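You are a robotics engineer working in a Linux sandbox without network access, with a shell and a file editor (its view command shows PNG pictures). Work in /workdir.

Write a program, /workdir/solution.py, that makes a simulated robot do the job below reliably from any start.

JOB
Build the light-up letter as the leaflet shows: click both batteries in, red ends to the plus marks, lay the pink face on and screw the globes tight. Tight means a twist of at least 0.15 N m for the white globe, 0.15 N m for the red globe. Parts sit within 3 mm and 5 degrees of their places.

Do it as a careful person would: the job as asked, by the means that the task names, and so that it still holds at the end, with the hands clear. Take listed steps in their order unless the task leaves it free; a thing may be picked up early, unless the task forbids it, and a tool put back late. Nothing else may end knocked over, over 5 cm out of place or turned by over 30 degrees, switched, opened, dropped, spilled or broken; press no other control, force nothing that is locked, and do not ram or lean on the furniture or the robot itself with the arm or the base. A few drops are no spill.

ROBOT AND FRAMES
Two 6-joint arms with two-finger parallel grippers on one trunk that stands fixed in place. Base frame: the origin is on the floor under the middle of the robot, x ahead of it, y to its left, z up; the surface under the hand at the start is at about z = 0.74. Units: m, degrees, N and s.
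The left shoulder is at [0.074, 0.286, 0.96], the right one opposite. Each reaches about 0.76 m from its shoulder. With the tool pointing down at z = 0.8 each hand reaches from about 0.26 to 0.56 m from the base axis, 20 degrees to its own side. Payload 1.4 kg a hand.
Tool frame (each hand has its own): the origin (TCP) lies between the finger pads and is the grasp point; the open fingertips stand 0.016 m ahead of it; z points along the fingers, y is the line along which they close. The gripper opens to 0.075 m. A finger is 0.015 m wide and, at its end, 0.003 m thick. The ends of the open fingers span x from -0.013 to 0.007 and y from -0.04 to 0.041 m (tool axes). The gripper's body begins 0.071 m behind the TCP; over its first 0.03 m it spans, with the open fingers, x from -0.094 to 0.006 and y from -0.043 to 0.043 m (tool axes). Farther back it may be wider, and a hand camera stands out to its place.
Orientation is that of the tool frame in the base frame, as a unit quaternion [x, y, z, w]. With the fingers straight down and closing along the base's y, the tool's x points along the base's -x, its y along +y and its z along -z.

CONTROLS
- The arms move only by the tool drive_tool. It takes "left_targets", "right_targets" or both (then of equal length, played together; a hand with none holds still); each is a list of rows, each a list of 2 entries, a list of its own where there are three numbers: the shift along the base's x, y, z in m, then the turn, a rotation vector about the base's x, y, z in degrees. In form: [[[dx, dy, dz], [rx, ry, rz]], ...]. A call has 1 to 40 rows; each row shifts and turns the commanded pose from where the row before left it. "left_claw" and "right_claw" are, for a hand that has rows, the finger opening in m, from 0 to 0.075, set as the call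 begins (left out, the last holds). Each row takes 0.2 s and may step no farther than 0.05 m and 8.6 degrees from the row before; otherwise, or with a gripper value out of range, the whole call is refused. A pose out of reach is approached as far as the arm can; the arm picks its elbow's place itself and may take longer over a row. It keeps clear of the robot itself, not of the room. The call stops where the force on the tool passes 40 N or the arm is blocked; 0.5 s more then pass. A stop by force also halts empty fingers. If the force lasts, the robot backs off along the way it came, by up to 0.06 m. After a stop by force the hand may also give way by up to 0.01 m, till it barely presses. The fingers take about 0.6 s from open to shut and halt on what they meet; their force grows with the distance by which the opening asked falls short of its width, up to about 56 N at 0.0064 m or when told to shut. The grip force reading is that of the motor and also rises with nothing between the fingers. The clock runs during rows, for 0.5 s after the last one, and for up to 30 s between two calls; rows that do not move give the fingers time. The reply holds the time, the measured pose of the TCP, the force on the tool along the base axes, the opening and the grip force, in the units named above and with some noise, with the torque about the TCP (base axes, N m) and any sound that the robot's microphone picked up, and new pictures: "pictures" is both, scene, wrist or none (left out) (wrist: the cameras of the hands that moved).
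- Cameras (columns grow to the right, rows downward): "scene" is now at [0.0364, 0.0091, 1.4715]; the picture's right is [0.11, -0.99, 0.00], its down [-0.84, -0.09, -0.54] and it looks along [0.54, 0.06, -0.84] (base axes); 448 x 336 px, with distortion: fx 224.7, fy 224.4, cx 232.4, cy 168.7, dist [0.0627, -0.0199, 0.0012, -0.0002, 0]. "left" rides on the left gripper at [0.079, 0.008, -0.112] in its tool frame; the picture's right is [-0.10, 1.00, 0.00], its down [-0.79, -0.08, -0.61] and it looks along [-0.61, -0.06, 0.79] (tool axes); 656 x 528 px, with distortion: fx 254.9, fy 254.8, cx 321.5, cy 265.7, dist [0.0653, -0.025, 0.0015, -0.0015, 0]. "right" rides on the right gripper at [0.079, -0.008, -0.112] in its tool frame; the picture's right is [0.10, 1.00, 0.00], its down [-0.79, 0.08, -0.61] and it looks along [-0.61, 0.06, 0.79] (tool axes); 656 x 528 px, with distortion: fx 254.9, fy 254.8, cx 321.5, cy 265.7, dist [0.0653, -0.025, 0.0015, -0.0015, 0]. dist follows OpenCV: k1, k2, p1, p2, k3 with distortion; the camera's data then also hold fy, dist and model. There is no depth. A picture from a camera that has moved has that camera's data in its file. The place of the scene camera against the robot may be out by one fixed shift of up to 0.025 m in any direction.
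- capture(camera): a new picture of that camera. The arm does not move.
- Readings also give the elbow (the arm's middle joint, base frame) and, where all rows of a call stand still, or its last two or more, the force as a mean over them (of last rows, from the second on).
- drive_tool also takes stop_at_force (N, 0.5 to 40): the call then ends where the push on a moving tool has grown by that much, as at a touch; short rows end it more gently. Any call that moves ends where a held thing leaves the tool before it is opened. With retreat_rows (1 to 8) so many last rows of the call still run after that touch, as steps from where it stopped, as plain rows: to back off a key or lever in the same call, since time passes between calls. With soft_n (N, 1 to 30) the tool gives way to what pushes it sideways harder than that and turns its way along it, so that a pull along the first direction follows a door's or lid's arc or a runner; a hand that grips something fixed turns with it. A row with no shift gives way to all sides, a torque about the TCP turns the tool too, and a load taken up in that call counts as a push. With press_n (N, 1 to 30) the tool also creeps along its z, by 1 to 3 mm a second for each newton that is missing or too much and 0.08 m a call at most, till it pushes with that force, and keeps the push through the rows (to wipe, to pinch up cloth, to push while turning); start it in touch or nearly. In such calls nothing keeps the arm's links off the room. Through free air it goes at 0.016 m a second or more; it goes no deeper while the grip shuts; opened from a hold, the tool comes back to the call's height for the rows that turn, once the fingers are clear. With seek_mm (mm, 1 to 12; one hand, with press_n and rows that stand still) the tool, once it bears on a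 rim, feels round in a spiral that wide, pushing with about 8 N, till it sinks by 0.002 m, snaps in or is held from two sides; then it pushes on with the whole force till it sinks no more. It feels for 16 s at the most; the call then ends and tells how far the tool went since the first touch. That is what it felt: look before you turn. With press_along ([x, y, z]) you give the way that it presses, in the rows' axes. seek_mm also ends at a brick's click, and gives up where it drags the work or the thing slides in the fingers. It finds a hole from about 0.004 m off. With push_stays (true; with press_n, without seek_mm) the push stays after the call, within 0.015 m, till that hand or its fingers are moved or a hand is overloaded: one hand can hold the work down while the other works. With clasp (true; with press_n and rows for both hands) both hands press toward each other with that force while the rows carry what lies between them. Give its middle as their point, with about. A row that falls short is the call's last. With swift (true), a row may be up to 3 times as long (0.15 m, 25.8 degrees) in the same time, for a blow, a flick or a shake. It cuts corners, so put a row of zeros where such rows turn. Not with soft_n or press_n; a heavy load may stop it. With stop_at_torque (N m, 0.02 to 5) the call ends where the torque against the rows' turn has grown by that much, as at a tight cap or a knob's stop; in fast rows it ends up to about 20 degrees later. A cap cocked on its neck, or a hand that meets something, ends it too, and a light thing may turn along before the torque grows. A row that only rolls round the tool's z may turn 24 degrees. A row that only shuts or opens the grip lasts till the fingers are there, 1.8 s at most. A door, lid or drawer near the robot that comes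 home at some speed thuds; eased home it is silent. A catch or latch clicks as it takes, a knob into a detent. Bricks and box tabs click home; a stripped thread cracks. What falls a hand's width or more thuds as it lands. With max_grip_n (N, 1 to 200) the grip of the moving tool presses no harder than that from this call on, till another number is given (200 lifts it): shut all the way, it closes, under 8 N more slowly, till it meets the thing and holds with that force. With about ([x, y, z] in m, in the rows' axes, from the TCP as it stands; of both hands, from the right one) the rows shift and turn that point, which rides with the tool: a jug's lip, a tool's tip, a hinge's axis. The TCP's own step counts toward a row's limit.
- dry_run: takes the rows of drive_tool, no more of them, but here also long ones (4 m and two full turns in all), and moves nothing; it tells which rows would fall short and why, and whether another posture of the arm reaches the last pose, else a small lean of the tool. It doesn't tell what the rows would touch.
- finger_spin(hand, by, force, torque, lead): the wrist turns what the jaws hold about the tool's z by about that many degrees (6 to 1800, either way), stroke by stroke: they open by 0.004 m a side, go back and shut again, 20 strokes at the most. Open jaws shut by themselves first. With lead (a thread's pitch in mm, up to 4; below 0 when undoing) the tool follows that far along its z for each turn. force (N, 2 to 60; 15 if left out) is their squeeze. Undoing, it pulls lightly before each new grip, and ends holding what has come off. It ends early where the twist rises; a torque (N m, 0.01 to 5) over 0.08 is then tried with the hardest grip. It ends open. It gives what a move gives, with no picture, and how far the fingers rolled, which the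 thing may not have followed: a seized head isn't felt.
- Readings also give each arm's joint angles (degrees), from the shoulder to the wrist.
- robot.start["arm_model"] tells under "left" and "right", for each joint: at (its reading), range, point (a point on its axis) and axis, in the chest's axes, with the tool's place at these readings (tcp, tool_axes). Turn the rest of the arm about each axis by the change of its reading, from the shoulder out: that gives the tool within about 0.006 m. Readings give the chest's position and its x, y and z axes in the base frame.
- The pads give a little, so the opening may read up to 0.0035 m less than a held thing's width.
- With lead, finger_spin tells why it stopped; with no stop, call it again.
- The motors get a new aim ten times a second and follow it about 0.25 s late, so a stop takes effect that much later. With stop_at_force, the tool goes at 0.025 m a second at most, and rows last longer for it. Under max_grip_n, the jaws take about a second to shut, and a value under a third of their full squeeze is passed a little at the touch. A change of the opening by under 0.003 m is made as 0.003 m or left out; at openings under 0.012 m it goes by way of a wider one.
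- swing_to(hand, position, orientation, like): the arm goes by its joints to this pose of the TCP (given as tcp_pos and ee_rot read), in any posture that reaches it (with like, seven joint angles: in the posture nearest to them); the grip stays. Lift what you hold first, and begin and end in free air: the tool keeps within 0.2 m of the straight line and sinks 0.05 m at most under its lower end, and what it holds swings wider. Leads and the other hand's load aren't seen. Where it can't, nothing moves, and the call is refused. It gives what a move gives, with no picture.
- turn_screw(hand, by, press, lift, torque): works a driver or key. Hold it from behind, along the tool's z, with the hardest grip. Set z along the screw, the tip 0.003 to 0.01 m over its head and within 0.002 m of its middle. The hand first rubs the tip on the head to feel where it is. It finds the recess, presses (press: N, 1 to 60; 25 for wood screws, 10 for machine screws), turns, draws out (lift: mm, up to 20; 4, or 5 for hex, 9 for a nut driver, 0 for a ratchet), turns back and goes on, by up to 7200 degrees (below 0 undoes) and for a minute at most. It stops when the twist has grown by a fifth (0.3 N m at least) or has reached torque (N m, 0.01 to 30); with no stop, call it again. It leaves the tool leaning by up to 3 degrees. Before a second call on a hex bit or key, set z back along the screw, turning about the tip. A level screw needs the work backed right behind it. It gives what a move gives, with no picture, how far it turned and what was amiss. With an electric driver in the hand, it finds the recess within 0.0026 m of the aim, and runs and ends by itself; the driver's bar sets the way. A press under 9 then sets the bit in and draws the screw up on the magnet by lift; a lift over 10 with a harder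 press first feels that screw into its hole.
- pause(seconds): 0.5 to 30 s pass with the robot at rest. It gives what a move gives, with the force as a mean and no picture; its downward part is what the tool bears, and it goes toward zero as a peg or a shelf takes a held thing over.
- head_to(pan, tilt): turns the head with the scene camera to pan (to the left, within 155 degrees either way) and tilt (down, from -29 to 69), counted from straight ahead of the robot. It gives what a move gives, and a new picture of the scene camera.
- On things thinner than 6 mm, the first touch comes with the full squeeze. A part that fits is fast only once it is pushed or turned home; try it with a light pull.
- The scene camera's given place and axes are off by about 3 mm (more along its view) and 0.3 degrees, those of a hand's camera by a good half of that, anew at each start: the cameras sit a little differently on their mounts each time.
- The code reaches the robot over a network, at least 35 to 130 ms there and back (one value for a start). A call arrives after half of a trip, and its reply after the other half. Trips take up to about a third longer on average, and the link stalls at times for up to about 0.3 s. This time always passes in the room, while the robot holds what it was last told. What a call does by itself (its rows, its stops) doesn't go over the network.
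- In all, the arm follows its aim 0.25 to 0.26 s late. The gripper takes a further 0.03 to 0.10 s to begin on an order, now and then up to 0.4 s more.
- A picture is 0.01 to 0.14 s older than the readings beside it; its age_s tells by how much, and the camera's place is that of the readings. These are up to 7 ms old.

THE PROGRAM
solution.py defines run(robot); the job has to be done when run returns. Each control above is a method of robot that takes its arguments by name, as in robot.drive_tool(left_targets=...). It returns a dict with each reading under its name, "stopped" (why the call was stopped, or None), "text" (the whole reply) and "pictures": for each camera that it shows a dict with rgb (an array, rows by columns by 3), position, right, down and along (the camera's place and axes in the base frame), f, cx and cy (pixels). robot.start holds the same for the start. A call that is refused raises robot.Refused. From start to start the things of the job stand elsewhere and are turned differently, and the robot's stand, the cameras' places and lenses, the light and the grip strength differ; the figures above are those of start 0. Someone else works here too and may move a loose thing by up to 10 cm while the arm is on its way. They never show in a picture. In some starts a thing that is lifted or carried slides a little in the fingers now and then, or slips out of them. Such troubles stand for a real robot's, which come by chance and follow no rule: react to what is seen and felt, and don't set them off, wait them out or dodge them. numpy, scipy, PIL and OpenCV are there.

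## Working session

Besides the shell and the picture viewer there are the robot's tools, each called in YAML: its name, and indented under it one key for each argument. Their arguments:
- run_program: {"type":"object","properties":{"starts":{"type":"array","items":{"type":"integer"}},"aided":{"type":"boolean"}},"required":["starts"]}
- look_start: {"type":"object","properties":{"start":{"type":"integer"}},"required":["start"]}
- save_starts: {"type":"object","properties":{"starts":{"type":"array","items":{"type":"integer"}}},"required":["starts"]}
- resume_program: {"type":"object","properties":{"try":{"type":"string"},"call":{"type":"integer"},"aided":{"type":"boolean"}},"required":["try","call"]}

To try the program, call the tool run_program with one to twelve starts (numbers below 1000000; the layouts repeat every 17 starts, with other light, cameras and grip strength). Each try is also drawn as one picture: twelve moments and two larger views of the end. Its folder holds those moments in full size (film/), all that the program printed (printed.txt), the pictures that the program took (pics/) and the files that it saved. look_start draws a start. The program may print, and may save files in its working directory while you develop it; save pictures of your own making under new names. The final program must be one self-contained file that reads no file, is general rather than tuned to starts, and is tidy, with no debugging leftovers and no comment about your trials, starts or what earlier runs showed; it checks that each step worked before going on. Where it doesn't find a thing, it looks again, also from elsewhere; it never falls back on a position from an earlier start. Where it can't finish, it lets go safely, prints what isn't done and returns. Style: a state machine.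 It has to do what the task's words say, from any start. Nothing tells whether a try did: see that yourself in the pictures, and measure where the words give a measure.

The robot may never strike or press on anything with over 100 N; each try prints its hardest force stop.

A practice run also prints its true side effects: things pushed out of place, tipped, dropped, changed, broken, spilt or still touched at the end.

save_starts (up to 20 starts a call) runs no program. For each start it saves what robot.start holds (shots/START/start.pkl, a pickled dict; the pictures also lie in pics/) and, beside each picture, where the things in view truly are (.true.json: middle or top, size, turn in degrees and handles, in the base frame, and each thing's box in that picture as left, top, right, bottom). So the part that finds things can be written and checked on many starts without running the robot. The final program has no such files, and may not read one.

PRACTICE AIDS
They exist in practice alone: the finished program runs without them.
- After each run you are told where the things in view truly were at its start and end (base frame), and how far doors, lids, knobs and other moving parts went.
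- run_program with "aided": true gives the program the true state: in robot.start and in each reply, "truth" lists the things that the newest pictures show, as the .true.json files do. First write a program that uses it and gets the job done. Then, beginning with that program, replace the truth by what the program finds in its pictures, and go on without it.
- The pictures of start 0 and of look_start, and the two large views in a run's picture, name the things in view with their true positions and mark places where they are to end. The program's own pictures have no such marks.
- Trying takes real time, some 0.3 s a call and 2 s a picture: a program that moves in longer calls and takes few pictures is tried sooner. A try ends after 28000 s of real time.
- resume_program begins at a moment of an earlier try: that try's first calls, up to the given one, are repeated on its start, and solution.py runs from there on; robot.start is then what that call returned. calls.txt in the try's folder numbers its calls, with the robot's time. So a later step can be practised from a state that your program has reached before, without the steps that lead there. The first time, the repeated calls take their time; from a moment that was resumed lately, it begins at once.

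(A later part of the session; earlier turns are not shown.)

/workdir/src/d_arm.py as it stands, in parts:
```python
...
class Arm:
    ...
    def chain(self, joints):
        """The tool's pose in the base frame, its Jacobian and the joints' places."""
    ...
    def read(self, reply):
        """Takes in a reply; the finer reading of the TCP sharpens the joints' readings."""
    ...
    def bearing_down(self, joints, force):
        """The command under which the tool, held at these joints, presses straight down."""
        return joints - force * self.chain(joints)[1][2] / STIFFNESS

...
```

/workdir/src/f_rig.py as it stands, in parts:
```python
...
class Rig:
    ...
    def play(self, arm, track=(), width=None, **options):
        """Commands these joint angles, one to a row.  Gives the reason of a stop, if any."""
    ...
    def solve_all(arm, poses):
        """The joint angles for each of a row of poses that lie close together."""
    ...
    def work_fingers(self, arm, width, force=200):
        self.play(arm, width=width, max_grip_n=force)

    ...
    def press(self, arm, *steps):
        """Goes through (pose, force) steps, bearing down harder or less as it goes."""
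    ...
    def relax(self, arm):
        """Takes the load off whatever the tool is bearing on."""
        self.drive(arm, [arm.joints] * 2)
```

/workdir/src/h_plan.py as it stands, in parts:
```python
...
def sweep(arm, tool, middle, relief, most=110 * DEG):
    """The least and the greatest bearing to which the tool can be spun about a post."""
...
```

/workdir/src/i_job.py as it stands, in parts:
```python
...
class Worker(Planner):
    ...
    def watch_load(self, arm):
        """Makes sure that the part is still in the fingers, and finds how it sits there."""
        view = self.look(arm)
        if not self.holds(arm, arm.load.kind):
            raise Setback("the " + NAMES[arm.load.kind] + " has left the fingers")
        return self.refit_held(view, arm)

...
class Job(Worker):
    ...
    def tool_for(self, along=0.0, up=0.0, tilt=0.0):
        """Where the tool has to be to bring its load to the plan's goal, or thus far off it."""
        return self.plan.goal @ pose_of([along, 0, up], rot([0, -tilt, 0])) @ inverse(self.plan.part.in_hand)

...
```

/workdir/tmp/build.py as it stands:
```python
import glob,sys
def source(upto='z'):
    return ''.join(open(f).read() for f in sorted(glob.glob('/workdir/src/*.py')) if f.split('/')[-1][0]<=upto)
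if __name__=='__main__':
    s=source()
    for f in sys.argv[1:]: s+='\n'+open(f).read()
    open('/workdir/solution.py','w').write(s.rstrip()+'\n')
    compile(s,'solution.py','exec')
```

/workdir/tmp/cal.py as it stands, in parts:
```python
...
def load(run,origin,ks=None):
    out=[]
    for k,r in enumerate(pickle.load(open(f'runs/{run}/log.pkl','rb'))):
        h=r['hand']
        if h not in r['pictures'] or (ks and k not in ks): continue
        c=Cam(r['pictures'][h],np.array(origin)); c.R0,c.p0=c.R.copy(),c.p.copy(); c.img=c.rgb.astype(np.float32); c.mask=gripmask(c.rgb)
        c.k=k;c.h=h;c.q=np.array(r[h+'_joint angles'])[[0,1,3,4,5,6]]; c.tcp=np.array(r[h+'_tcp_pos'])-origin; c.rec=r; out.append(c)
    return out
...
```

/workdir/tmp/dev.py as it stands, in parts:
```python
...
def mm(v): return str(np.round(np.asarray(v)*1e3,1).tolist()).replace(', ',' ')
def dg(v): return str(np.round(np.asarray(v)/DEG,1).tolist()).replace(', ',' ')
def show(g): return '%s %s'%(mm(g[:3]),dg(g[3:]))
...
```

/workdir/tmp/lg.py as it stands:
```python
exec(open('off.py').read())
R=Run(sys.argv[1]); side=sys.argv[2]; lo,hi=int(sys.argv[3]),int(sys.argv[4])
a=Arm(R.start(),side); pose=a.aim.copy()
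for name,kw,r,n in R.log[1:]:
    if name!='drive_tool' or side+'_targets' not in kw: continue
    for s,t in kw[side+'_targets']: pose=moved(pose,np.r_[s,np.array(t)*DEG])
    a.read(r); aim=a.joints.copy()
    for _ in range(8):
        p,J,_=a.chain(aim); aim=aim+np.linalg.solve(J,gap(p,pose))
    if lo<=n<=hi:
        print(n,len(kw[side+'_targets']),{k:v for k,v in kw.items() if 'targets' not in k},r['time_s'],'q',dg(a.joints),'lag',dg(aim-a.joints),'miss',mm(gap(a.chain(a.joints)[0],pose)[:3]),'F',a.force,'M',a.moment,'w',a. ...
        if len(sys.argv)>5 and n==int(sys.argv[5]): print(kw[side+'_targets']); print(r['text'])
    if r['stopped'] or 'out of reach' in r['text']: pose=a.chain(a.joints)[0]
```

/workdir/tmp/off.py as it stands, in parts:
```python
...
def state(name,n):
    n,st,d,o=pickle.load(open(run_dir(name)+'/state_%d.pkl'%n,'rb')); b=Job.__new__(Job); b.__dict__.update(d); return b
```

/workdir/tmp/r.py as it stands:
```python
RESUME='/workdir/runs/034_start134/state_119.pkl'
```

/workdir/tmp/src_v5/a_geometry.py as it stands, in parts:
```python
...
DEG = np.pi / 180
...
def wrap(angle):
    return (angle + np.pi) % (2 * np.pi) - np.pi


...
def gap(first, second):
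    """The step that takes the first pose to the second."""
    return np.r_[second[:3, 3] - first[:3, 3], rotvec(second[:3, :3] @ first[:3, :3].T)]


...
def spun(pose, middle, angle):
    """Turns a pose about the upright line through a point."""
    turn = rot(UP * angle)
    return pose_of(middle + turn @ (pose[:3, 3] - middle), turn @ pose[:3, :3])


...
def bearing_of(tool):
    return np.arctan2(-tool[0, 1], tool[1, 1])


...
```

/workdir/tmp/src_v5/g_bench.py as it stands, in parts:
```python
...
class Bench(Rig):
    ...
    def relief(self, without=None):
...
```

```bash
cd /workdir/tmp; cat off.py; cat > t60.py <<'E'
import re,glob,pickle,sys,numpy as np
np.set_printoptions(precision=1,suppress=True,linewidth=200)
rows=[]
for d in sorted(glob.glob('../runs/03[5-7]_*')):
    try: T=open(d+'/trace.txt').read().split('\n'); L=pickle.load(open(d+'/log.pkl','rb'))
    except Exception as e: continue
    byn={n:(kw,r) for _,kw,r,n in L}
    for i,l in enumerate(T):
        if l.startswith('== start_thread'):
            j=i+1; ps=[]
            while j<len(T) and not T[j].startswith('=='):
                if T[j].strip().startswith('press'): ps.append(T[j])
                j+=1
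            if len(ps)<2: continue
            m=re.match(r'\s*press (\d+) \(\d+\) err \[(.*?)\]',ps[-1]); n=int(m.group(1)); e=np.array(m.group(2).split(),float)
            kw,r=byn[n]; side='left' if 'left_targets' in kw else 'right'
            q=r[side+'_joint angles']; q0=byn[n-1][1][side+'_joint angles']
            rows.append((q[3],q0[3],d[8:],n,side,len(kw[side+'_targets']),e))
rows.sort(key=lambda r:r[0])
for r in rows[:45]: print(*r)
print(len(rows)); 
E2=np.array([np.r_[r[0],np.hypot(*r[-1][:2]),r[-1][2],r[5]] for r in rows])
for lo,hi in ((0,30),(30,40),(40,50),(50,70),(70,180)):
    s=E2[(E2[:,0]>=lo)&(E2[:,0]<hi)]; print(lo,hi,len(s),'xy mean %.1f max %.1f z mean %.1f min %.1f rows min %d'%(s[:,1].mean(),s[:,1].max(),s[:,2].mean(),s[:,2].min(),s[:,3].min()))
E
python3 t60.py
```

```text
import sys,pickle,time,json; sys.path.insert(0,'/workdir/tmp')
from build import source
exec(source()); np.set_printoptions(precision=4,suppress=True,linewidth=200)
def mm(v): return np.round(np.asarray(v)*1e3,1)
def dg(v): return np.round(np.asarray(v)/DEG,1)
def show(g): return '%s mm %s deg'%(mm(g[:3]),dg(g[3:]))
class Fake:
    def __init__(s,start): s.start=start
def nominal(b):
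    b.plus_ends=[1,1]
    b.parts=[Part('face',pose_of([0,.255,.010]))]+[Part('cell',pose_of([-.033,y,.011])) for y in(-.165,-.22)]+[Part(k,pose_of([x,y,.021])) for k,x,y in(('white',.067,-.165),('white',.067,-.235),('white',.137,-.27),('red',.067,-.305),('red',.137,-.2))]
def draw(view,items,scale=3,box=None):
    im=cv2.resize(view.image[...,::-1].astype(np.uint8),None,fx=scale,fy=scale,interpolation=cv2.INTER_CUBIC)
    for pts,col in items:
        for p in (view.project(pts)+.5)*scale-.5:
            if np.all(np.abs(p)<5000): cv2.circle(im,(int(round(p[0]*8)),int(round(p[1]*8))),8,col,-1,cv2.LINE_AA,3)
    return im
def around(view,im,pt,w,h,scale=3):
    c=(view.project(np.array([pt]))[0]+.5)*scale
    return cv2.getRectSubPix(im,(w,h),(float(c[0]),float(c[1])))[::-1,::-1].copy()
def sheet(ims,cols,out='/workdir/tmp/a.png'):
    ims=list(ims)
    while len(ims)%cols: ims.append(np.zeros_like(ims[0]))
    cv2.imwrite(out,np.vstack([np.hstack(ims[i:i+cols]) for i in range(0,len(ims),cols)]))

import glob
def run_dir(n): return glob.glob('/workdir/runs/%03d_*'%n)[0] if type(n) is int else '/workdir/runs/%03d_start%s'%(int(n.split('_')[0]),n.split('_')[1])
class Run:
    def __init__(s,n):
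        s.dir=run_dir(n); s.log=pickle.load(open(s.dir+'/log.pkl','rb')); s.views={v['n']:v for v in pickle.load(open(s.dir+'/views.pkl','rb'))}
        s.off=min(s.views)-min(k for _,_,r,k in s.log[1:] if r['pictures'] and 'scene' not in r['pictures']) if s.views else 0
        s.calls={k:(name,kw,r) for name,kw,r,k in s.log}
    def pic(s,n,side):
        p=dict(s.calls[n][2]['pictures'][side]); p['rgb']=cv2.imdecode(p['rgb'],1); return p
    def start(s):
        st=dict(s.log[0][2]); st['pictures']={c:s.pic(0,c) for c in st['pictures']}; return st
    def view(s,n):
        d=s.views[n]; v=View(s.pic(n,d['side'])); v.pose=d['pose']; v.hide_hand(d['tool'],d['width']); v.tool=d['tool']; v.placed=d['placed']; v.d=d; return v
    def bench(s,n):
        b=Job.__new__(Job); d=s.views[n]; b.plus_ends=d['plus']; b.parts=[]; b.plan=None
        for x in d['parts']: p=Part(x['kind'],x['pose']); p.__dict__.update(x); b.parts.append(p)
        return b
def lags(R,side,lo,hi):
    st=R.start(); a=Arm(st,side); pose=a.chain(a.aim)[0]
    for name,kw,r,n in R.log[1:]:
        if name!='drive_tool' or side+'_targets' not in kw: continue
        for s,t in kw[side+'_targets']: pose=moved(pose,np.r_[s,np.array(t)*DEG])
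        a.read(r); aim=a.joints.copy()
        for _ in range(8):
            p,J,_=a.chain(aim); aim=aim+np.linalg.solve(J,gap(p,pose))
        if r['stopped']: pose=a.chain(a.joints)[0]
        if lo<=n<=hi: print(n,len(kw[side+'_targets']),r['time_s'],'q',np.round(a.joints/DEG,2),'lag',np.round((aim-a.joints)/DEG,2),'F',a.force,'M',a.moment)
import types as _types
def Blank(name): c=globals()[name]; return c.__new__(c)
_m=_types.ModuleType('devblank'); _m.Blank=Blank; sys.modules['devblank']=_m
def state(name,n):
    n,st,d,o=pickle.load(open(run_dir(name)+'/state_%d.pkl'%n,'rb')); b=Job.__new__(Job); b.__dict__.update(d); return b
27.1 50.0 037_start133 352 right 20 [ -5.7  -5.  -11.8]
28.5 50.4 037_start133 174 right 20 [-5.8 -2.4 -8.4]
29.7 50.2 037_start140 285 right 20 [-1.6  2.3 -1.1]
29.7 49.5 037_start142 98 left 16 [ 2.3  1.8 -3.5]
32.1 64.8 037_start137 294 right 20 [-0.2  0.2 -3.1]
32.4 52.2 037_start140 100 right 15 [-1.8  2.2 -2.8]
32.6 37.5 037_start144 279 right 13 [-0.2 -0.  -1.7]
33.2 48.7 037_start143 96 left 15 [ 0.4  0.2 -2.9]
33.8 58.0 037_start133 288 right 16 [ -7.7  -2.9 -10.3]
35.1 62.0 037_start138 98 left 17 [ 1.7  1.7 -3.3]
35.6 46.4 037_start133 112 left 12 [ 2.2 -0.  -2.7]
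35.6 53.2 037_start137 230 right 20 [-1.1  1.6 -1.4]
35.8 50.9 037_start133 231 right 13 [-3.3  1.9 -0.8]
36.6 44.4 037_start144 91 right 11 [-0.8  0.5 -2.4]
37.6 40.7 037_start138 224 right 8 [-2.6  0.3 -2.2]
37.8 63.9 037_start134 336 right 19 [-0.6  1.8 -2.1]
38.6 56.3 037_start140 225 right 20 [-0.9  0.6 -1. ]
38.8 57.9 037_start141 106 left 17 [ 1.3  0.1 -2.8]
39.6 55.5 037_start142 212 right 20 [ 0.2  0.2 -1.3]
39.7 48.9 037_start138 284 right 14 [-3.1  1.4 -2.3]
41.5 55.9 037_start137 100 right 14 [ 0.7  1.5 -3.8]
41.6 66.1 037_start143 161 right 19 [-1.3  0.7 -2. ]
41.9 62.1 037_start144 220 right 18 [-1.4  1.4 -2. ]
42.6 57.5 037_start141 214 right 20 [-0.4  0.7 -1.2]
42.8 53.7 037_start134 276 right 13 [-1.6  1.7 -1.6]
44.6 52.5 037_start143 274 right 12 [-2.6  0.3 -2. ]
45.4 61.0 037_start138 342 right 20 [-0.4 -0.6 -2.5]
45.5 58.9 037_start139 99 right 20 [ 0.6  0.1 -2. ]
45.6 61.3 037_start134 95 left 17 [ 2.   0.4 -2. ]
47.0 66.4 037_start134 160 right 18 [-1.4  2.5 -1.4]
47.0 63.4 037_start143 335 right 17 [ 0.4  0.8 -1.3]
47.7 60.8 037_start138 161 right 20 [-1.1  1.1 -1.7]
47.9 62.4 037_start142 271 right 20 [-0.3 -0.6 -1.4]
52.5 63.6 037_start141 274 right 20 [-1.2  0.8 -2.4]
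56.8 56.3 037_start144 170 right 20 [-0.4 -0.1 -2.3]
58.9 59.3 037_start144 337 right 20 [ 0.7 -0.7 -1.7]
61.8 60.9 037_start137 179 right 20 [ 1.  -1.3 -2. ]
63.4 63.8 037_start130 88 right 20 [-0.4 -0.3 -1.9]
64.0 64.2 037_start147 89 right 20 [-0.8 -0.2 -1.6]
67.8 67.4 037_start140 172 right 20 [-1.9  0.3 -1.7]
71.1 70.9 037_start137 354 right 20 [ 1.4 -1.3 -1.2]
72.7 71.8 037_start140 344 right 20 [ 0.4 -0.4 -2.1]
72.7 72.4 037_start142 162 right 20 [ 0.7 -1.5 -1.2]
72.7 72.2 037_start142 322 right 20 [ 1.5 -1.5 -1.3]
74.1 73.6 037_start141 325 right 20 [ 0.1 -0.4 -1.5]
60
0 30 4 xy mean 4.9 max 7.6 z mean -6.2 min -11.8 rows min 16
30 40 16 xy mean 2.1 max 8.2 z mean -2.7 min -10.3 rows min 8
40 50 13 xy mean 1.6 max 2.9 z mean -1.9 min -3.8 rows min 12
50 70 7 xy mean 1.1 max 1.9 z mean -1.9 min -2.4 rows min 20
70 180 20 xy mean 1.1 max 2.1 z mean -1.6 min -2.7 rows min 10
```

```bash
cd /workdir/tmp; cat x1.py; grep -n -A12 "== start_thread" ../runs/037_start133/trace.txt | grep -E "start_thread|press|work_f|look|fit" | cut -c1-200; python3 lg.py 37_133 right 284 291 | cut -c1-220;  python3 lg.py 37_133 right 171 177 | cut -c1-220
```

```text
def main(b):
    def snap(tag):
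        b.play(arm,pictures='both'); r=b.reply
        for c,p in r['pictures'].items(): cv2.imwrite('x_%s_%s.png'%(tag,c),np.asarray(p['rgb'])[...,::-1])
        print(tag,'tcp',mm(arm.tool()[:3,3]),'miss',show(gap(arm.chain(arm.joints)[0],arm.aim)),'q',dg(arm.joints),'F',arm.force,'M',arm.moment,'w',arm.width)
        for t in r.get('truth',[]):
            if 'shell' in t['name'] or 'board' in t['name'] or (t['centre'][2]>.79 and 'globe' in t['name']): print('    ',t['name'],t['centre'],t['yaw'],t['tilt'])
    globe,(arm,lean,low,high)=b.slack_globes()[0],b.turning
    middle=globe.pose[:3,3]; print(dg(np.array([lean,low,high])))
    snap('0')
    b.drive(arm,b.circle(arm,middle,lean,high)); snap('1')
    b.work_fingers(arm,0,32); snap('2')
    T=[j+arm.bias for j in b.circle(arm,middle,lean,low)]
    for k in range(3):
        b.play(arm,T[k*5:k*5+5+(k==2)*9],stop_at_torque=TIGHT); snap('3%d'%k)
    b.work_fingers(arm,.046); snap('4')
    snap('5')
144:== start_thread 109 t=184.3 
145-    press 110 (1) err [-0.2 0.9 -3.3] [-0.0 0.1 0.1] load [159.8 -51.1 59.2] F [-6.1  2.3  2.8] Mz 0.04 w 31.9 g 59 
146-   look 111 L 25 0.89 [-0.1 -0.8 0.2] [-0.0 -0.0 -0.1]
147-   look 111 B 49 0.92 [1.7 -0.2 0.8] [-0.0 -0.1 -0.0]
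148-     fit white held 28 0.93 by [-0.2 -0.0 0.0] [0.0 0.0 0.0] at [161.1 -52.3 60.6]  true [159.5 -52.0 62.0] yaw -60.0 tilt 0
149-    press 112 (1) err [2.2 -0.0 -2.7] [-0.4 -0.2 0.7] load [162.2 -52.0 59.9] F [ 6.6 -2.7  3.5] Mz 0.06 w 31.9 g 60 
150-    work_fingers 114 (1) tcp [161.3 -50.1 59.7] b -58 load [162.6 -52.3 60.4] F [ 1.28 -0.62 -0.17] Mz 0.04 w 45.9 g 0 
153-    work_fingers 116 (1) tcp [160.6 -54.5 66.4] b 35  F [ 0.06 -0.06  0.07] Mz -0.05 w 32.6 g 23 
154-    work_fingers 118 (1) tcp [156.8 -48.2 53.4] b -84  F [-7.23  1.2   0.05] Mz 0.0 w 45.6 g 0 
155-    work_fingers 120 (1) tcp [159.6 -54.7 60.7] b 35  F [ 1.82 -1.16 -0.17] Mz -0.01 w 32.8 g 22 
156-    work_fingers 122 (1) tcp [161.6 -50.8 64.6] b -85  F [-5.9   0.76 -0.34] Mz 0.02 w 45.8 g 0 
198:== start_thread 171 t=326.1 
199-    press 172 (1) err [-1.3 -1.6 -1.5] [-0.4 0.3 -0.2] load [-1.3 -53.6 60.9] F [-8.2 -7.   3.2] Mz -0.06 w 32.1 g 59 
200-   look 173 L 147 0.98 [1.3 0.1 0.0] [0.1 -0.1 0.3]
201-     fit white held 24 0.80 by [0.0 0.0 -0.0] [0.0 0.0 0.0] at [-0.6 -52.8 61.6]  true [1.5 -53.0 62.0] yaw -47.0 tilt 0
202-    press 174 (1) err [-5.8 -2.4 -8.4] [-1.0 1.7 0.6] load [-5.8 -54.4 54.0] F [0.2 0.6 3.9] Mz 0.05 w 32.1 g 59 
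203-    work_fingers 176 (1) tcp [-5.2 -51.5 58.6] b -22 load [-3.7 -52.2 57.9] F [1.58 1.45 0.15] Mz -0.01 w 46.1 g 0 
205-   look 179 L 96 1.00 [-1.7 1.3 -0.1] [0.1 0.1 0.1]
207-   look 181 L 89 1.00 [-1.0 -0.5 0.2] [0.0 0.0 -0.0]
210-    work_fingers 185 (1) tcp [-0.5 -52.0 62.6] b 56  F [-1.65  0.26 -0.33] Mz 0.02 w 32.6 g 22 
250:== start_thread 228 t=462.1 
251-    press 229 (1) err [-1.7 -1.7 -1.7] [-0.6 0.3 -0.0] load [-1.7 50.3 60.7] F [5.3 5.5 4.2] Mz 0.02 w 32.1 g 59 
252-   look 230 L 81 0.88 [0.5 1.4 0.5] [0.0 -0.1 -0.3]
253-     fit white held 25 0.81 by [-0.0 0.1 0.0] [0.0 0.0 0.0] at [-0.8 51.6 60.9]  true [-0.5 51.0 62.0] yaw -38.0 tilt 0
254-    press 231 (1) err [-3.3 1.9 -0.8] [-0.2 0.5 0.6] load [-3.3 53.9 61.6] F [5.5 7.2 4.1] Mz 0.09 w 32.0 g 59 
255-    work_fingers 233 (1) tcp [-4.5 54.1 63.7] b 14 load [-2.3 54.7 62.2] F [ 1.45  1.61 -0.42] Mz 0.03 w 46.0 g 0 
257-   look 236 L 114 0.99 [0.5 0.4 0.1] [0.0 -0.0 -0.2]
259-   look 238 L 91 1.00 [-0.6 -0.4 0.2] [0.0 0.0 -0.1]
262-    work_fingers 242 (1) tcp [-1.0 50.9 63.0] b 69  F [ 0.18 -0.22 -0.33] Mz -0.03 w 32.6 g 23 
301:== start_thread 285 t=600.6 
302-    press 286 (1) err [-2.0 -1.6 -2.2] [-0.4 0.3 -0.2] load [78.0 -53.7 60.3] F [-7.5 -4.2  2.9] Mz -0.05 w 32.2 g 59 
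303-   look 287 L 134 0.95 [1.0 1.6 0.5] [0.1 -0.1 0.2]
304-     fit red held 25 0.81 by [0.1 0.1 -0.1] [0.0 0.0 0.0] at [79.1 -52.3 61.0]  true [81.5 -52.0 62.0] yaw -54.0 tilt 0
305-    press 288 (1) err [-7.7 -2.9 -10.3] [-1.0 2.1 0.7] load [72.2 -54.9 52.1] F [-2.6 -2.8  3.1] Mz 0.07 w 32.2 g 59 
306-    work_fingers 290 (1) tcp [71.8 -51.8 58.8] b -9 load [74.5 -52.4 56.5] F [-0.46 -0.25  0.19] Mz 0.05 w 46.1 g 0 
308-   look 293 L 34 1.00 [0.3 0.7 0.2] [0.0 -0.0 0.6]
309-   look 293 B 65 1.00 [0.8 1.4 0.7] [-0.1 -0.1 0.6]
311-   look 296 L 34 1.00 [-0.8 -0.8 0.1] [0.0 0.0 0.0]
312-   look 296 B 60 1.00 [-0.8 -0.6 0.3] [0.0 0.0 -0.0]
357:== start_thread 349 t=750.7 
358-    press 350 (1) err [0.4 -1.3 -1.3] [-0.1 0.2 -0.0] load [-51.6 -1.3 61.2] F [4.2 4.8 1. ] Mz -0.05 w 32.0 g 59 
359-   look 351 L 77 0.93 [0.5 0.7 -0.0] [0.1 -0.1 0.1]
360-     fit red held 29 0.94 by [0.1 0.1 -0.1] [0.0 0.0 0.0] at [-52.0 0.2 61.0]  true [-51.5 -2.0 62.0] yaw -32.0 tilt 0
361-    press 352 (1) err [-5.7 -5.0 -11.8] [-1.5 2.1 0.5] load [-57.7 -5.1 50.6] F [3.8 4.4 2.4] Mz -0.01 w 32.0 g 59 
362-    work_fingers 354 (1) tcp [-57.1 -2.4 54.5] b -14 load [-55.3 -2.9 53.0] F [-0.7  -1.08  0.55] Mz 0.03 w 46.0 g 0 
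364-   look 357 L 15 0.21 [0.4 1.2 -0.1] [0.1 -0.0 0.1]
365-   look 357 B 38 0.44 [-0.2 0.4 0.1] [0.0 0.0 0.2]
366-   look 357 B 55 0.52 [12.2 19.2 -9.4] [-2.2 -0.0 -2.7]
367-   look 357 B 49 0.46 [12.0 17.5 -6.3] [-1.0 0.2 -6.7]
368-   look 357 B 39 0.53 [6.5 8.9 3.1] [0.4 -0.8 -4.8]
284 12 {} 599.8 q [ 34.1  58.6  56.4  32.8  74.9 -21.5] lag [-0.1  0.5 -1.1  0.8 -0.9 -0.5] miss [-0.2  1.7  0.5] F [-1.4 -0.4 -0.3] M [-0.02 -0.02  0.  ] w 0.0322 
285 1 {'pictures': 'wrist'} 600.6 q [ 34.1  58.5  56.4  32.8  74.9 -21.5] lag [-0.1  0.5 -1.1  0.8 -0.9 -0.4] miss [-0.2  1.7  0.3] F [-0.79 -0.61 -0.03] M [-0.03  0.02 -0.01] w 0.0322 
286 6 {} 602.4 q [ 34.1  59.6  58.   30.7  75.  -21.4] lag [-0.2  2.2 -0.5  2.8 -0.6 -0.6] miss [-12.   -8.5 -21.9] F [-7.5 -4.2  2.9] M [ 0.18 -0.13 -0.05] w 0.0322 
287 1 {'pictures': 'wrist'} 603.2 q [ 34.   59.6  58.   30.7  75.  -21.4] lag [-0.1  2.2 -0.5  2.8 -0.6 -0.6] miss [-12.3  -7.8 -21.8] F [-0.78 -0.45  3.26] M [ 0.03 -0.06  0.01] w 0.0322 
288 16 {} 607.3 q [ 42.   71.8  33.8  53.8 117.5  42.2] lag [-0.1  0.5  2.5 -0.8 -1.2 -0.2] miss [ -8.1  -4.4 -18.2] F [-2.6 -2.8  3.1] M [-0.04 -0.07  0.07] w 0.0322 
289 2 {} 608.3 q [ 42.1  71.9  32.1  53.4 117.6  41.9] lag [-0.1 -1.3  4.  -1.4 -0.7 -0.4] miss [-6.1 -4.4 -8.3] F [1.3 1.4 0.8] M [-0.11  0.01  0.01] w 0.0322 
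290 1 {'max_grip_n': 200, 'right_claw': 0.046} 609.2 q [ 42.1  71.9  32.8  53.9 117.7  42.1] lag [-0.1 -1.3  3.3 -1.9 -0.8 -0.6] miss [-2.6 -1.4 -4. ] F [-0.46 -0.25  0.19] M [ 0.04 -0.04  0.05] w 0.0461 
291 21 {} 614.2 q [-19.2   2.8 103.8  68.   86.4 -20.6] lag [-0.3  0.6 -0.4  0.8 -1.  -1.1] miss [-0.7  0.9 -0.5] F [-0.7  0.7 -0.2] M [-0.05 -0.06 -0.07] w 0.0461 
171 1 {'pictures': 'wrist'} 326.1 q [ 41.2  60.1  48.1  56.7  81.9 -23.3] lag [-0.   0.3 -0.5  0.4 -0.1 -0.2] miss [ 0.2 -0.1  0. ] F [-1.35 -0.79 -0.17] M [ 0.02 -0.01  0.01] w 0.0321 
172 6 {} 328.0 q [ 41.2  60.9  50.3  54.4  82.  -23.3] lag [-0.   1.6  0.1  0.6 -0.2 -0.4] miss [ -5.5  -5.1 -14.4] F [-8.2 -7.   3.2] M [ 0.08 -0.07 -0.06] w 0.0321 
173 1 {'pictures': 'wrist'} 328.8 q [ 41.2  60.8  50.4  54.4  82.  -23.3] lag [-0.1  1.7  0.1  0.7 -0.2 -0.4] miss [ -5.4  -5.4 -14.9] F [0.52 0.5  3.11] M [0.02 0.02 0.03] w 0.0321 
174 20 {} 333.4 q [ 43.5  72.4  28.5  76.  106.8  61.7] lag [-0.1  0.2  2.2 -1.6 -0.1  0.3] miss [ -1.4  -2.2 -11.2] F [0.2 0.6 3.9] M [ 0.1  -0.07  0.05] w 0.0321 
175 2 {} 334.4 q [ 43.5  72.3  26.9  75.6 106.8  61.6] lag [-0.  -0.1  2.   0.  -0.1 -0.1] miss [-5.4 -5.4 -7.3] F [4.4 3.  1.9] M [-0.16  0.2   0.01] w 0.0321 
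176 1 {'max_grip_n': 200, 'right_claw': 0.046} 335.4 q [ 43.5  70.7  31.1  73.8 106.8  61.6] lag [-0.   1.5 -2.2  1.8 -0.1 -0.1] miss [-1.8 -2.  -3.2] F [1.58 1.45 0.15] M [ 0.07 -0.03 -0.01] w 0.0461 
177 19 {} 340.0 q [-18.9   3.2 103.6  67.9  86.7 -20.7] lag [-0.4  0.2 -0.4  0.5 -0.7 -0.8] miss [-0.2 -0.3  1. ] F [-2.6  0.2 -3. ] M [ 0.   -0.03 -0.01] w 0.0461 
```

```bash
cd /workdir; cat > tmp/x2.py <<'E'
def main(b):
    arm, globe, middle = b.plan.arm, b.plan.part, b.plan.goal[:3, 3]
    def snap(tag,track=()):
        b.play(arm,track,pictures='both'); r=b.reply
        for c,p in r['pictures'].items(): cv2.imwrite('x_%s_%s.png'%(tag,c),np.asarray(p['rgb'])[...,::-1])
        print(tag,'load',mm((arm.tool()@globe.in_hand)[:3,3]),'miss',show(gap(arm.chain(arm.joints)[0],arm.aim)),'q',dg(arm.joints),'F',arm.force,'M',arm.moment,'w',arm.width)
        for t in r.get('truth',[]):
            if 'shell' in t['name'] or ('red' in t['name'] and t['centre'][0]<.45): print('    ',t['name'],t['centre'],t['yaw'],t['tilt'])
    tool = b.tool_for()
    b.press(arm, (tool, 0), (tool, 4))
    b.watch_load(arm)
    tool = b.tool_for()
    low, _ = sweep(arm, tool, middle, b.relief(), 70 * DEG)
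    turns = np.arange(0, max(wrap(bearing_of(tool) - low), DEG), 4.5 * DEG)
    J=b.solve_all(arm,[spun(tool, middle, -turn) for turn in turns]); T=[arm.bearing_down(j,5) for j in J]
    print(dg(arm.state[4:10]),mm(arm.state[:3]))
    snap('s')
    for k in range(0,len(T),4):
        print('aimq',dg(T[k:k+4][-1]),'goalq',dg(J[k:k+4][-1]))
        snap('t%d'%k,T[k:k+4])
    snap('e'); b.relax(arm); snap('r'); b.work_fingers(arm,.046); snap('o')
E
echo "RESUME='/workdir/runs/037_start133/state_349.pkl'" > tmp/r.py; python3 tmp/build.py tmp/dev.py tmp/r.py tmp/x2.py; ls runs/037_start133 | head -30; head -3 runs/037_start133/calls.txt
```

```text
calls.txt
film
film.png
log.pkl
pics
printed.txt
solution.py
state_0.pkl
state_102.pkl
state_109.pkl
state_114.pkl
state_14.pkl
state_156.pkl
state_157.pkl
state_160.pkl
state_166.pkl
state_171.pkl
state_176.pkl
state_18.pkl
state_183.pkl
state_213.pkl
state_214.pkl
state_217.pkl
state_223.pkl
state_228.pkl
state_233.pkl
state_24.pkl
state_240.pkl
state_270.pkl
state_271.pkl
1 1.7 s drive_tool
2 3.2 s drive_tool
3 4.0 s drive_tool
```

resume_program:
  try: "037_start133"
  call: 349
  aided: true

```text
start 133: the program ran to its end; ended at 766 s after 13 calls; force stops 0; side effects: none; picture: runs/038_start133/film.png
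truly, at the start (base frame, m): marquee letter face middle [0.496, 0.365, 0.763], turned 0.0 degrees; battery middle [0.412, -0.055, 0.76], turned 0.0 degrees; battery middle [0.412, -0.11, 0.76], turned 0.0 degrees; white globe middle [0.512, -0.055, 0.768], turned -90.0 degrees; red globe middle [0.512, -0.195, 0.768], turned -90.0 degrees; white globe middle [0.512, -0.125, 0.768], turned -90.0 degrees; red globe middle [0.582, -0.09, 0.768], turned -90.0 degrees; white globe middle [0.582, -0.16, 0.768], turned -90.0 degrees; marquee letter shell middle [0.496, 0.11, 0.773], turned 0.0 degrees; marquee letter work board middle [0.497, 0.11, 0.75], turned -90.0 degrees
truly, at the end (base frame, m): marquee letter face middle [0.496, 0.111, 0.779], turned 0.0 degrees; battery middle [0.485, 0.059, 0.764], turned 0.0 degrees; battery middle [0.565, 0.059, 0.764], turned 0.0 degrees; white globe middle [0.605, 0.059, 0.803], turned -75.0 degrees; red globe middle [0.393, 0.111, 0.808], turned -117.0 degrees; white globe middle [0.445, 0.059, 0.803], turned -61.0 degrees; red globe middle [0.525, 0.059, 0.803], turned -75.0 degrees; white globe middle [0.445, 0.163, 0.803], turned -59.0 degrees; marquee letter shell middle [0.496, 0.111, 0.773], turned 0.0 degrees; marquee letter work board middle [0.497, 0.11, 0.75], turned -90.0 degrees; marquee letter leaflet middle [0.782, 0.158, 0.873], turned -91.0 degrees
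 -22.9] F [0.59 0.95 3.28] M [ 0.01  0.01 -0.01] w 0.032
     red globe [0.392, 0.108, 0.809] -32.0 0
     marquee letter shell [0.495, 0.11, 0.773] 1.0 0
aimq [49.5 61.3 53.4 52.6 86.6 -9.7] goalq [49.5 59.5 52.4 51.9 86.6 -9.7]
t0 load [-52.8 1.0 60.5] miss [-7.4 -10.7 -18.0] [-2.7 2.0 -0.5] q [49.5 59.9 52.2 51.9 86.3 -10.1] F [-6.3 -8.1  3.9] M [ 0.17 -0.09  0.08] w 0.032
     red globe [0.392, 0.108, 0.809] -45.0 0
     marquee letter shell [0.496, 0.11, 0.773] 1.0 0
aimq [50.0 61.3 53.4 52.7 92.8 7.8] goalq [50.0 59.5 52.4 52.0 92.8 7.8]
t4 load [-52.1 0.6 61.3] miss [-8.3 -10.1 -18.6] [-2.8 2.1 -0.6] q [50.0 59.7 52.5 51.7 92.4 7.2] F [2.  1.8 4.9] M [ 0.07 -0.16  0.06] w 0.032
     red globe [0.392, 0.108, 0.808] -63.0 0
     marquee letter shell [0.496, 0.11, 0.773] 1.0 0
aimq [50.6 62.8 50.4 56.1 98.6 25.5] goalq [50.6 61.0 49.4 55.5 98.8 25.5]
t8 load [-52.8 0.7 60.8] miss [-7.5 -9.3 -18.0] [-2.3 1.8 -0.3] q [50.6 61.6 48.6 56.0 98.5 25.2] F [-2.3 -3.5  2.8] M [ 0.15 -0.04  0.09] w 0.032
     red globe [0.392, 0.108, 0.808] -81.0 0
     marquee letter shell [0.496, 0.11, 0.773] 1.0 0
aimq [51.0 66.0 43.7 63.0 103.6 43.7] goalq [51.0 64.2 42.8 62.7 103.8 43.6]
t12 load [-52.5 0.1 60.5] miss [-7.1 -7.5 -17.2] [-2.2 1.8 -0.4] q [51.0 64.4 43.0 62.4 103.5 43.2] F [-6.4 -8.4  2.9] M [ 0.09 -0.05  0.08] w 0.032
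     red globe [0.392, 0.108, 0.808] -99.0 0
     marquee letter shell [0.496, 0.11, 0.773] 1.0 0
aimq [51.4 72.6 30.2 74.8 107.1 62.4] goalq [51.4 70.8 29.3 74.8 107.4 62.3]
t16 load [-55.5 -1.5 53.7] miss [-3.1 -4.3 -10.5] [-1.2 0.7 -0.3] q [51.3 72.2 28.5 75.4 106.9 62.1] F [-3.  -4.6  2.3] M [-0.11  0.19  0.06] w 0.032
     red globe [0.393, 0.111, 0.808] -117.0 0
     marquee letter shell [0.496, 0.111, 0.774] 0.0 0
e load [-51.9 3.3 61.0] miss [-6.7 -9.1 -17.4] [-2.4 1.7 -0.4] q [51.4 72.2 27.0 75.4 106.9 62.0] F [4.81 6.79 6.18] M [-0.4   0.28  0.02] w 0.032
     red globe [0.393, 0.111, 0.808] -117.0 0
     marquee letter shell [0.496, 0.111, 0.774] 0.0 0
r load [-50.2 5.0 61.8] miss [-1.9 -2.0 -1.0] [-0.2 -0.0 0.0] q [51.3 75.2 20.8 78.5 106.8 62.0] F [4.74 5.69 2.25] M [-0.31  0.25  0.05] w 0.032
     red globe [0.393, 0.111, 0.808] -117.0 0
     marquee letter shell [0.496, 0.111, 0.774] 0.0 0
o load [-51.8 3.1 56.9] miss [-0.3 -0.1 3.8] [0.5 -0.4 0.0] q [51.4 75.3 21.6 78.3 106.9 62.0] F [ 1.81  2.13 -0.33] M [0.   0.03 0.04] w 0.046
     red globe [0.393, 0.111, 0.808] -117.0 0
     marquee letter shell [0.496, 0.111, 0.773] 0.0 0
```

```bash
cd /workdir/tmp; cat mc2.py; sed -n 1,60p stats.py
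```

```text
exec(open('off.py').read())
LAY=[(.496,.01),(.546,-.04),(.496,.11),(.446,-.04),(.446,.06),(.496,.16),(.496,.06),(.446,.01),(.396,.06),(.346,.01),(.396,.11),(.396,-.04)]
st=pickle.load(open('/workdir/shots/0/start.pkl','rb'))
def bench(lay,p,y=0):
    b=Job(Fake(st)); nominal(b)
    for a in b.arms.values():
        a.state[7]=p*DEG; a.state[8]=y*DEG; q=np.array([10,45,70,65,90,10])*DEG
        e=a.chain(q+np.r_[0,0,0,p,y,0]*DEG)[0][:3,3]-a.chain(q)[0][:3,3]
        a.state[:3]=np.array([lay[0]-.0515,lay[1],.749])+e
        a.limits[2,0]=2*np.arccos(np.cos(LEAST_ELBOW/2)-max(p*DEG,0)/2)
    return b
if __name__=='__main__':
  for p in map(float,sys.argv[2].split(',')):
    for i in map(int,sys.argv[1].split(',')):
        b=bench(LAY[i],p); out=[]
        try:
            for kind in KINDS:
                while b.free_seats(kind):
                    pl=b.next_plan(kind)
                    s='%s%s%s/%.0f'%(kind[0],pl.seat,pl.arm.side[0],lean_of(pl.part.pose@pl.grip)/DEG)
                    if pl.seat is None: pl.part.pose=pl.goal
                    else:
                        b.built_in(pl.part,pl.seat); b.arm=pl.arm
                        if kind in POST_COLOURS: a,l,lo,hi=b.screwing(pl.part); s+='>%s%.0f:%.0f'%(a.side[0],l/DEG,(hi-lo)/DEG)
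                    out.append(s)
        except Setback as e: out.append('FAIL '+str(e))
        print(p,LAY[i],' '.join(out),flush=True)
import re,sys,glob,numpy as np
np.set_printoptions(precision=1,suppress=True,linewidth=200)
num=lambda s:np.array(s.split(),float)
S={}
for d in sorted(sum([glob.glob('runs/%03d_*'%int(a)) for a in sys.argv[1:]],[])):
    st=kind=None; k=0
    for l in open(d+'/trace.txt'):
        if l.startswith('=='):
            w=l.split(); st=w[1]; k=0
            if st=='approach': kind=re.sub(r'\d|None','',w[4]); desc=' '.join(w[4:])
            continue
        m=re.match(r'\s+(descend|press) (\d+) .*?err \[(.*?)\] \[(.*?)\].*F \[(.*?)\].* w ([\d.]+)',l)
        if m:
            S.setdefault((st,kind if kind not in('white','red') else 'globe',m[1],k),[]).append(np.r_[num(m[3]),num(m[5])[2],float(m[6])]); k+=1
        m=re.match(r'\s+fit (\w+) held (\d+) ([\d.]+) by \[(.*?)\] \[(.*?)\]',l)
        if m and (np.abs(num(m[4])).max()>2.2 or np.abs(num(m[5])).max()>2.5 or float(m[3])<.7): print(d[5:],desc,l.strip()[:150])
for key,v in S.items():
    v=np.array(v); print(key,len(v),'mean',v.mean(0),'sd',v.std(0),'min',v.min(0),'max',v.max(0))
```

```bash
cd /workdir/tmp; cat > t61.py <<'E'
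import re,glob,pickle,sys,numpy as np
np.set_printoptions(precision=1,suppress=True,linewidth=200)
POSTS=np.array([[160,-52],[80,-52],[0,-52],[-52,0],[0,52]])
rows=[]
for d in sorted(sum([glob.glob('../runs/%03d_*'%int(a)) for a in sys.argv[1:]],[])):
    try: T=open(d+'/trace.txt').read().split('\n'); L=pickle.load(open(d+'/log.pkl','rb'))
    except Exception as e: continue
    byn={n:(kw,r) for _,kw,r,n in L}; st=None
    for i,l in enumerate(T):
        if l.startswith('=='): st=l.split()[1]; k=0
        m=re.match(r'\s*work_fingers (\d+) \(\d+\) tcp \[(.*?)\] b (\S+) .* w ([\d.]+)',l)
        if st=='screw' and m and float(m[4])>40:
            n=int(m[1]); kw,r=byn[n-1]; side='left' if 'left_targets' in kw else 'right'; k+=1
            if r['stopped']: continue
            q=r[side+'_joint angles']; q0=byn[n-2][1][side+'_joint angles']
            p1=np.array(r[side+'_tcp_pos']); p2=np.array(byn[n][1][side+'_tcp_pos']); 
            tcp=np.array(m[2].split(),float); post=np.linalg.norm(POSTS-tcp[:2],axis=1).argmin()
            F=np.array(r[side+'_wrist_force']); M=np.array(r[side+'_moment'])
            rows.append((d[8:],post,side,k,q[3],q0[3],np.linalg.norm((p2-p1)[:2])*1e3,(p2-p1)[2]*1e3,np.hypot(*F[:2]),np.hypot(*M[:2]),len(kw[side+'_targets'])))
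import collections
G=collections.defaultdict(list)
for r in rows:
    if r[3]>1: G[r[:3]].append(r[4:])
out=[]
for key,v in G.items():
    v=np.array(v); out.append((v[:,0].mean(),key,len(v),v[:,1].mean(),v[:,2].mean(),v[:,2].max(),v[:,3].mean(),v[:,3].min(),v[:,3].max(),v[:,4].mean(),v[:,5].mean(),v[:,5].max(),v[:,6].mean()))
for o in sorted(out): print('%.0f'%o[0],*o[1],'n',o[2],'e0 %.0f  jump xy %.1f/%.1f z %.1f (%.1f..%.1f) F %.1f M %.2f/%.2f rows %.0f'%o[3:])
E
python3 t61.py 37
```

```text
26 037_start138 1 left n 4 e0 25  jump xy 1.7/2.4 z -0.3 (-3.1..2.1) F 9.0 M 0.15/0.20 rows 22
29 037_start137 1 right n 6 e0 30  jump xy 0.9/1.6 z -0.0 (-1.2..1.1) F 8.9 M 0.08/0.17 rows 17
29 037_start142 1 right n 4 e0 31  jump xy 1.1/1.6 z -0.2 (-2.1..1.9) F 8.8 M 0.16/0.18 rows 22
29 037_start140 1 right n 6 e0 29  jump xy 1.6/4.2 z 1.3 (-0.8..6.7) F 7.9 M 0.24/0.40 rows 17
30 037_start138 0 left n 7 e0 30  jump xy 1.2/2.3 z -0.5 (-2.9..0.9) F 8.3 M 0.15/0.28 rows 15
30 037_start142 0 left n 7 e0 29  jump xy 2.1/4.7 z 1.6 (-4.1..5.9) F 6.7 M 0.18/0.39 rows 15
34 037_start133 0 left n 7 e0 33  jump xy 5.3/7.1 z -6.0 (-9.3..0.5) F 8.5 M 0.17/0.27 rows 15
34 037_start144 1 right n 6 e0 34  jump xy 0.9/1.6 z -0.0 (-3.2..1.2) F 9.5 M 0.14/0.41 rows 18
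34 037_start137 0 right n 11 e0 34  jump xy 1.5/9.1 z -1.1 (-16.1..0.8) F 11.5 M 0.13/0.37 rows 11
36 037_start141 1 right n 4 e0 35  jump xy 0.9/1.5 z 0.6 (-0.3..2.1) F 6.3 M 0.15/0.30 rows 22
37 037_start133 1 left n 5 e0 37  jump xy 0.9/1.8 z 1.1 (-0.5..5.2) F 6.6 M 0.18/0.28 rows 21
38 037_start143 0 left n 7 e0 40  jump xy 1.6/2.8 z 0.1 (-0.8..0.9) F 8.8 M 0.15/0.49 rows 15
38 037_start137 4 left n 4 e0 38  jump xy 1.4/2.5 z 0.0 (-1.8..2.4) F 8.5 M 0.18/0.28 rows 22
39 037_start141 0 left n 6 e0 40  jump xy 1.2/2.6 z -1.1 (-2.6..0.1) F 7.0 M 0.19/0.38 rows 17
40 037_start144 0 right n 11 e0 39  jump xy 1.9/8.9 z -0.7 (-16.3..1.8) F 8.3 M 0.14/0.23 rows 11
41 037_start139 0 right n 6 e0 41  jump xy 0.8/1.7 z 0.0 (-1.9..2.5) F 9.1 M 0.14/0.39 rows 18
42 037_start140 0 right n 9 e0 41  jump xy 0.6/1.7 z -0.0 (-2.2..1.1) F 8.4 M 0.16/0.31 rows 12
45 037_start143 1 left n 4 e0 45  jump xy 0.9/1.3 z 0.8 (-0.3..2.4) F 7.3 M 0.28/0.42 rows 22
45 037_start134 0 left n 7 e0 45  jump xy 7.0/10.9 z -8.3 (-12.0..-3.1) F 7.4 M 0.29/0.41 rows 17
57 037_start144 2 right n 4 e0 57  jump xy 0.6/0.8 z -0.1 (-0.7..0.3) F 5.1 M 0.12/0.15 rows 22
58 037_start134 1 left n 4 e0 58  jump xy 1.2/1.7 z -0.5 (-1.9..1.0) F 6.9 M 0.09/0.13 rows 22
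59 037_start144 3 right n 4 e0 59  jump xy 1.5/2.0 z -1.0 (-1.7..-0.4) F 5.3 M 0.13/0.19 rows 22
61 037_start137 2 right n 4 e0 62  jump xy 0.7/1.1 z 0.7 (-0.7..3.5) F 4.4 M 0.18/0.21 rows 22
64 037_start130 0 right n 4 e0 64  jump xy 1.0/1.6 z 0.2 (-0.2..0.3) F 5.9 M 0.23/0.28 rows 22
65 037_start147 0 right n 4 e0 64  jump xy 1.0/1.2 z -0.3 (-0.9..0.6) F 5.1 M 0.18/0.28 rows 22
67 037_start140 2 right n 4 e0 67  jump xy 2.3/3.4 z 0.1 (-1.7..1.5) F 4.0 M 0.12/0.21 rows 22
71 037_start137 3 right n 4 e0 71  jump xy 1.2/1.9 z -0.2 (-0.8..0.7) F 6.0 M 0.25/0.32 rows 22
72 037_start140 3 right n 4 e0 72  jump xy 1.4/2.6 z -0.0 (-0.6..0.5) F 6.1 M 0.10/0.20 rows 22
72 037_start142 3 right n 4 e0 72  jump xy 1.4/2.4 z 0.2 (-0.1..0.7) F 6.4 M 0.17/0.24 rows 22
72 037_start142 2 right n 4 e0 73  jump xy 0.9/1.2 z 0.6 (-0.4..1.8) F 5.0 M 0.21/0.30 rows 22
74 037_start141 3 right n 4 e0 74  jump xy 1.6/1.9 z -0.6 (-1.1..-0.2) F 3.9 M 0.21/0.25 rows 22
74 037_start141 2 right n 4 e0 75  jump xy 1.5/2.1 z -0.4 (-1.3..0.3) F 3.6 M 0.22/0.25 rows 22
74 037_start138 2 left n 4 e0 75  jump xy 0.8/1.3 z 0.1 (-0.3..0.5) F 4.4 M 0.14/0.31 rows 22
75 037_start139 1 right n 4 e0 75  jump xy 1.3/2.5 z 1.0 (0.6..1.3) F 4.9 M 0.15/0.31 rows 22
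75 037_start133 2 left n 4 e0 75  jump xy 0.7/0.9 z -0.2 (-0.8..0.5) F 4.4 M 0.13/0.25 rows 22
78 037_start139 4 right n 4 e0 78  jump xy 1.7/2.8 z 0.0 (-0.5..0.3) F 7.2 M 0.18/0.31 rows 22
78 037_start140 4 left n 4 e0 78  jump xy 1.4/1.6 z -0.0 (-0.4..0.5) F 6.4 M 0.17/0.24 rows 22
81 037_start143 2 left n 4 e0 81  jump xy 0.6/0.8 z 0.0 (-0.7..0.5) F 4.7 M 0.10/0.23 rows 22
82 037_start147 4 right n 4 e0 82  jump xy 1.1/1.9 z 0.1 (-0.7..0.9) F 6.2 M 0.18/0.23 rows 22
83 037_start130 4 right n 4 e0 83  jump xy 0.5/0.7 z 0.1 (-0.3..0.6) F 4.7 M 0.11/0.19 rows 22
85 037_start144 4 left n 4 e0 86  jump xy 1.1/1.6 z -0.3 (-0.5..-0.2) F 5.9 M 0.18/0.35 rows 22
90 037_start134 2 left n 4 e0 90  jump xy 1.2/1.7 z -0.6 (-0.8..0.0) F 6.3 M 0.18/0.32 rows 22
90 037_start147 1 right n 4 e0 90  jump xy 0.8/1.8 z 0.3 (-0.2..0.6) F 3.8 M 0.21/0.27 rows 22
91 037_start130 1 right n 4 e0 91  jump xy 0.6/1.0 z 0.0 (-0.2..0.4) F 3.0 M 0.12/0.19 rows 22
92 037_start138 4 left n 4 e0 92  jump xy 0.7/1.5 z 0.1 (-0.2..0.8) F 1.9 M 0.36/0.46 rows 22
93 037_start133 4 left n 4 e0 94  jump xy 1.9/2.9 z -0.2 (-0.5..0.2) F 6.3 M 0.15/0.21 rows 22
94 037_start143 4 left n 4 e0 94  jump xy 1.3/1.5 z -0.4 (-0.6..-0.1) F 4.7 M 0.16/0.41 rows 22
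95 037_start133 3 left n 4 e0 94  jump xy 1.7/2.1 z 0.2 (-0.5..0.7) F 3.3 M 0.15/0.22 rows 22
97 037_start142 4 left n 4 e0 98  jump xy 0.7/1.2 z -0.1 (-0.2..-0.1) F 2.2 M 0.28/0.32 rows 22
99 037_start139 2 right n 4 e0 100  jump xy 1.1/2.4 z 0.2 (-0.8..1.4) F 3.4 M 0.22/0.35 rows 22
100 037_start138 3 left n 4 e0 100  jump xy 0.9/1.6 z -0.4 (-1.0..0.1) F 3.8 M 0.16/0.21 rows 22
101 037_start141 4 left n 4 e0 101  jump xy 0.8/1.7 z -0.2 (-0.2..0.0) F 3.0 M 0.28/0.39 rows 22
101 037_start134 4 left n 4 e0 101  jump xy 0.7/1.2 z 0.2 (-0.4..0.8) F 3.2 M 0.17/0.34 rows 22
103 037_start139 3 right n 4 e0 103  jump xy 1.3/1.8 z -0.2 (-0.8..0.5) F 3.9 M 0.17/0.26 rows 22
104 037_start143 3 left n 4 e0 105  jump xy 1.1/1.4 z -0.1 (-0.4..0.3) F 3.9 M 0.23/0.37 rows 22
105 037_start147 3 right n 7 e0 95  jump xy 1.0/1.8 z -0.1 (-1.0..1.5) F 4.3 M 0.16/0.38 rows 15
106 037_start130 3 right n 8 e0 95  jump xy 1.2/2.0 z 0.4 (-0.4..1.5) F 3.1 M 0.14/0.25 rows 14
108 037_start147 2 right n 4 e0 107  jump xy 1.4/2.3 z 0.8 (-0.2..2.1) F 4.3 M 0.17/0.20 rows 22
109 037_start130 2 right n 4 e0 108  jump xy 1.1/1.9 z 0.7 (0.0..1.5) F 3.7 M 0.09/0.13 rows 22
110 037_start134 3 left n 4 e0 111  jump xy 0.9/1.3 z 0.4 (0.2..0.6) F 3.0 M 0.27/0.43 rows 22
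```

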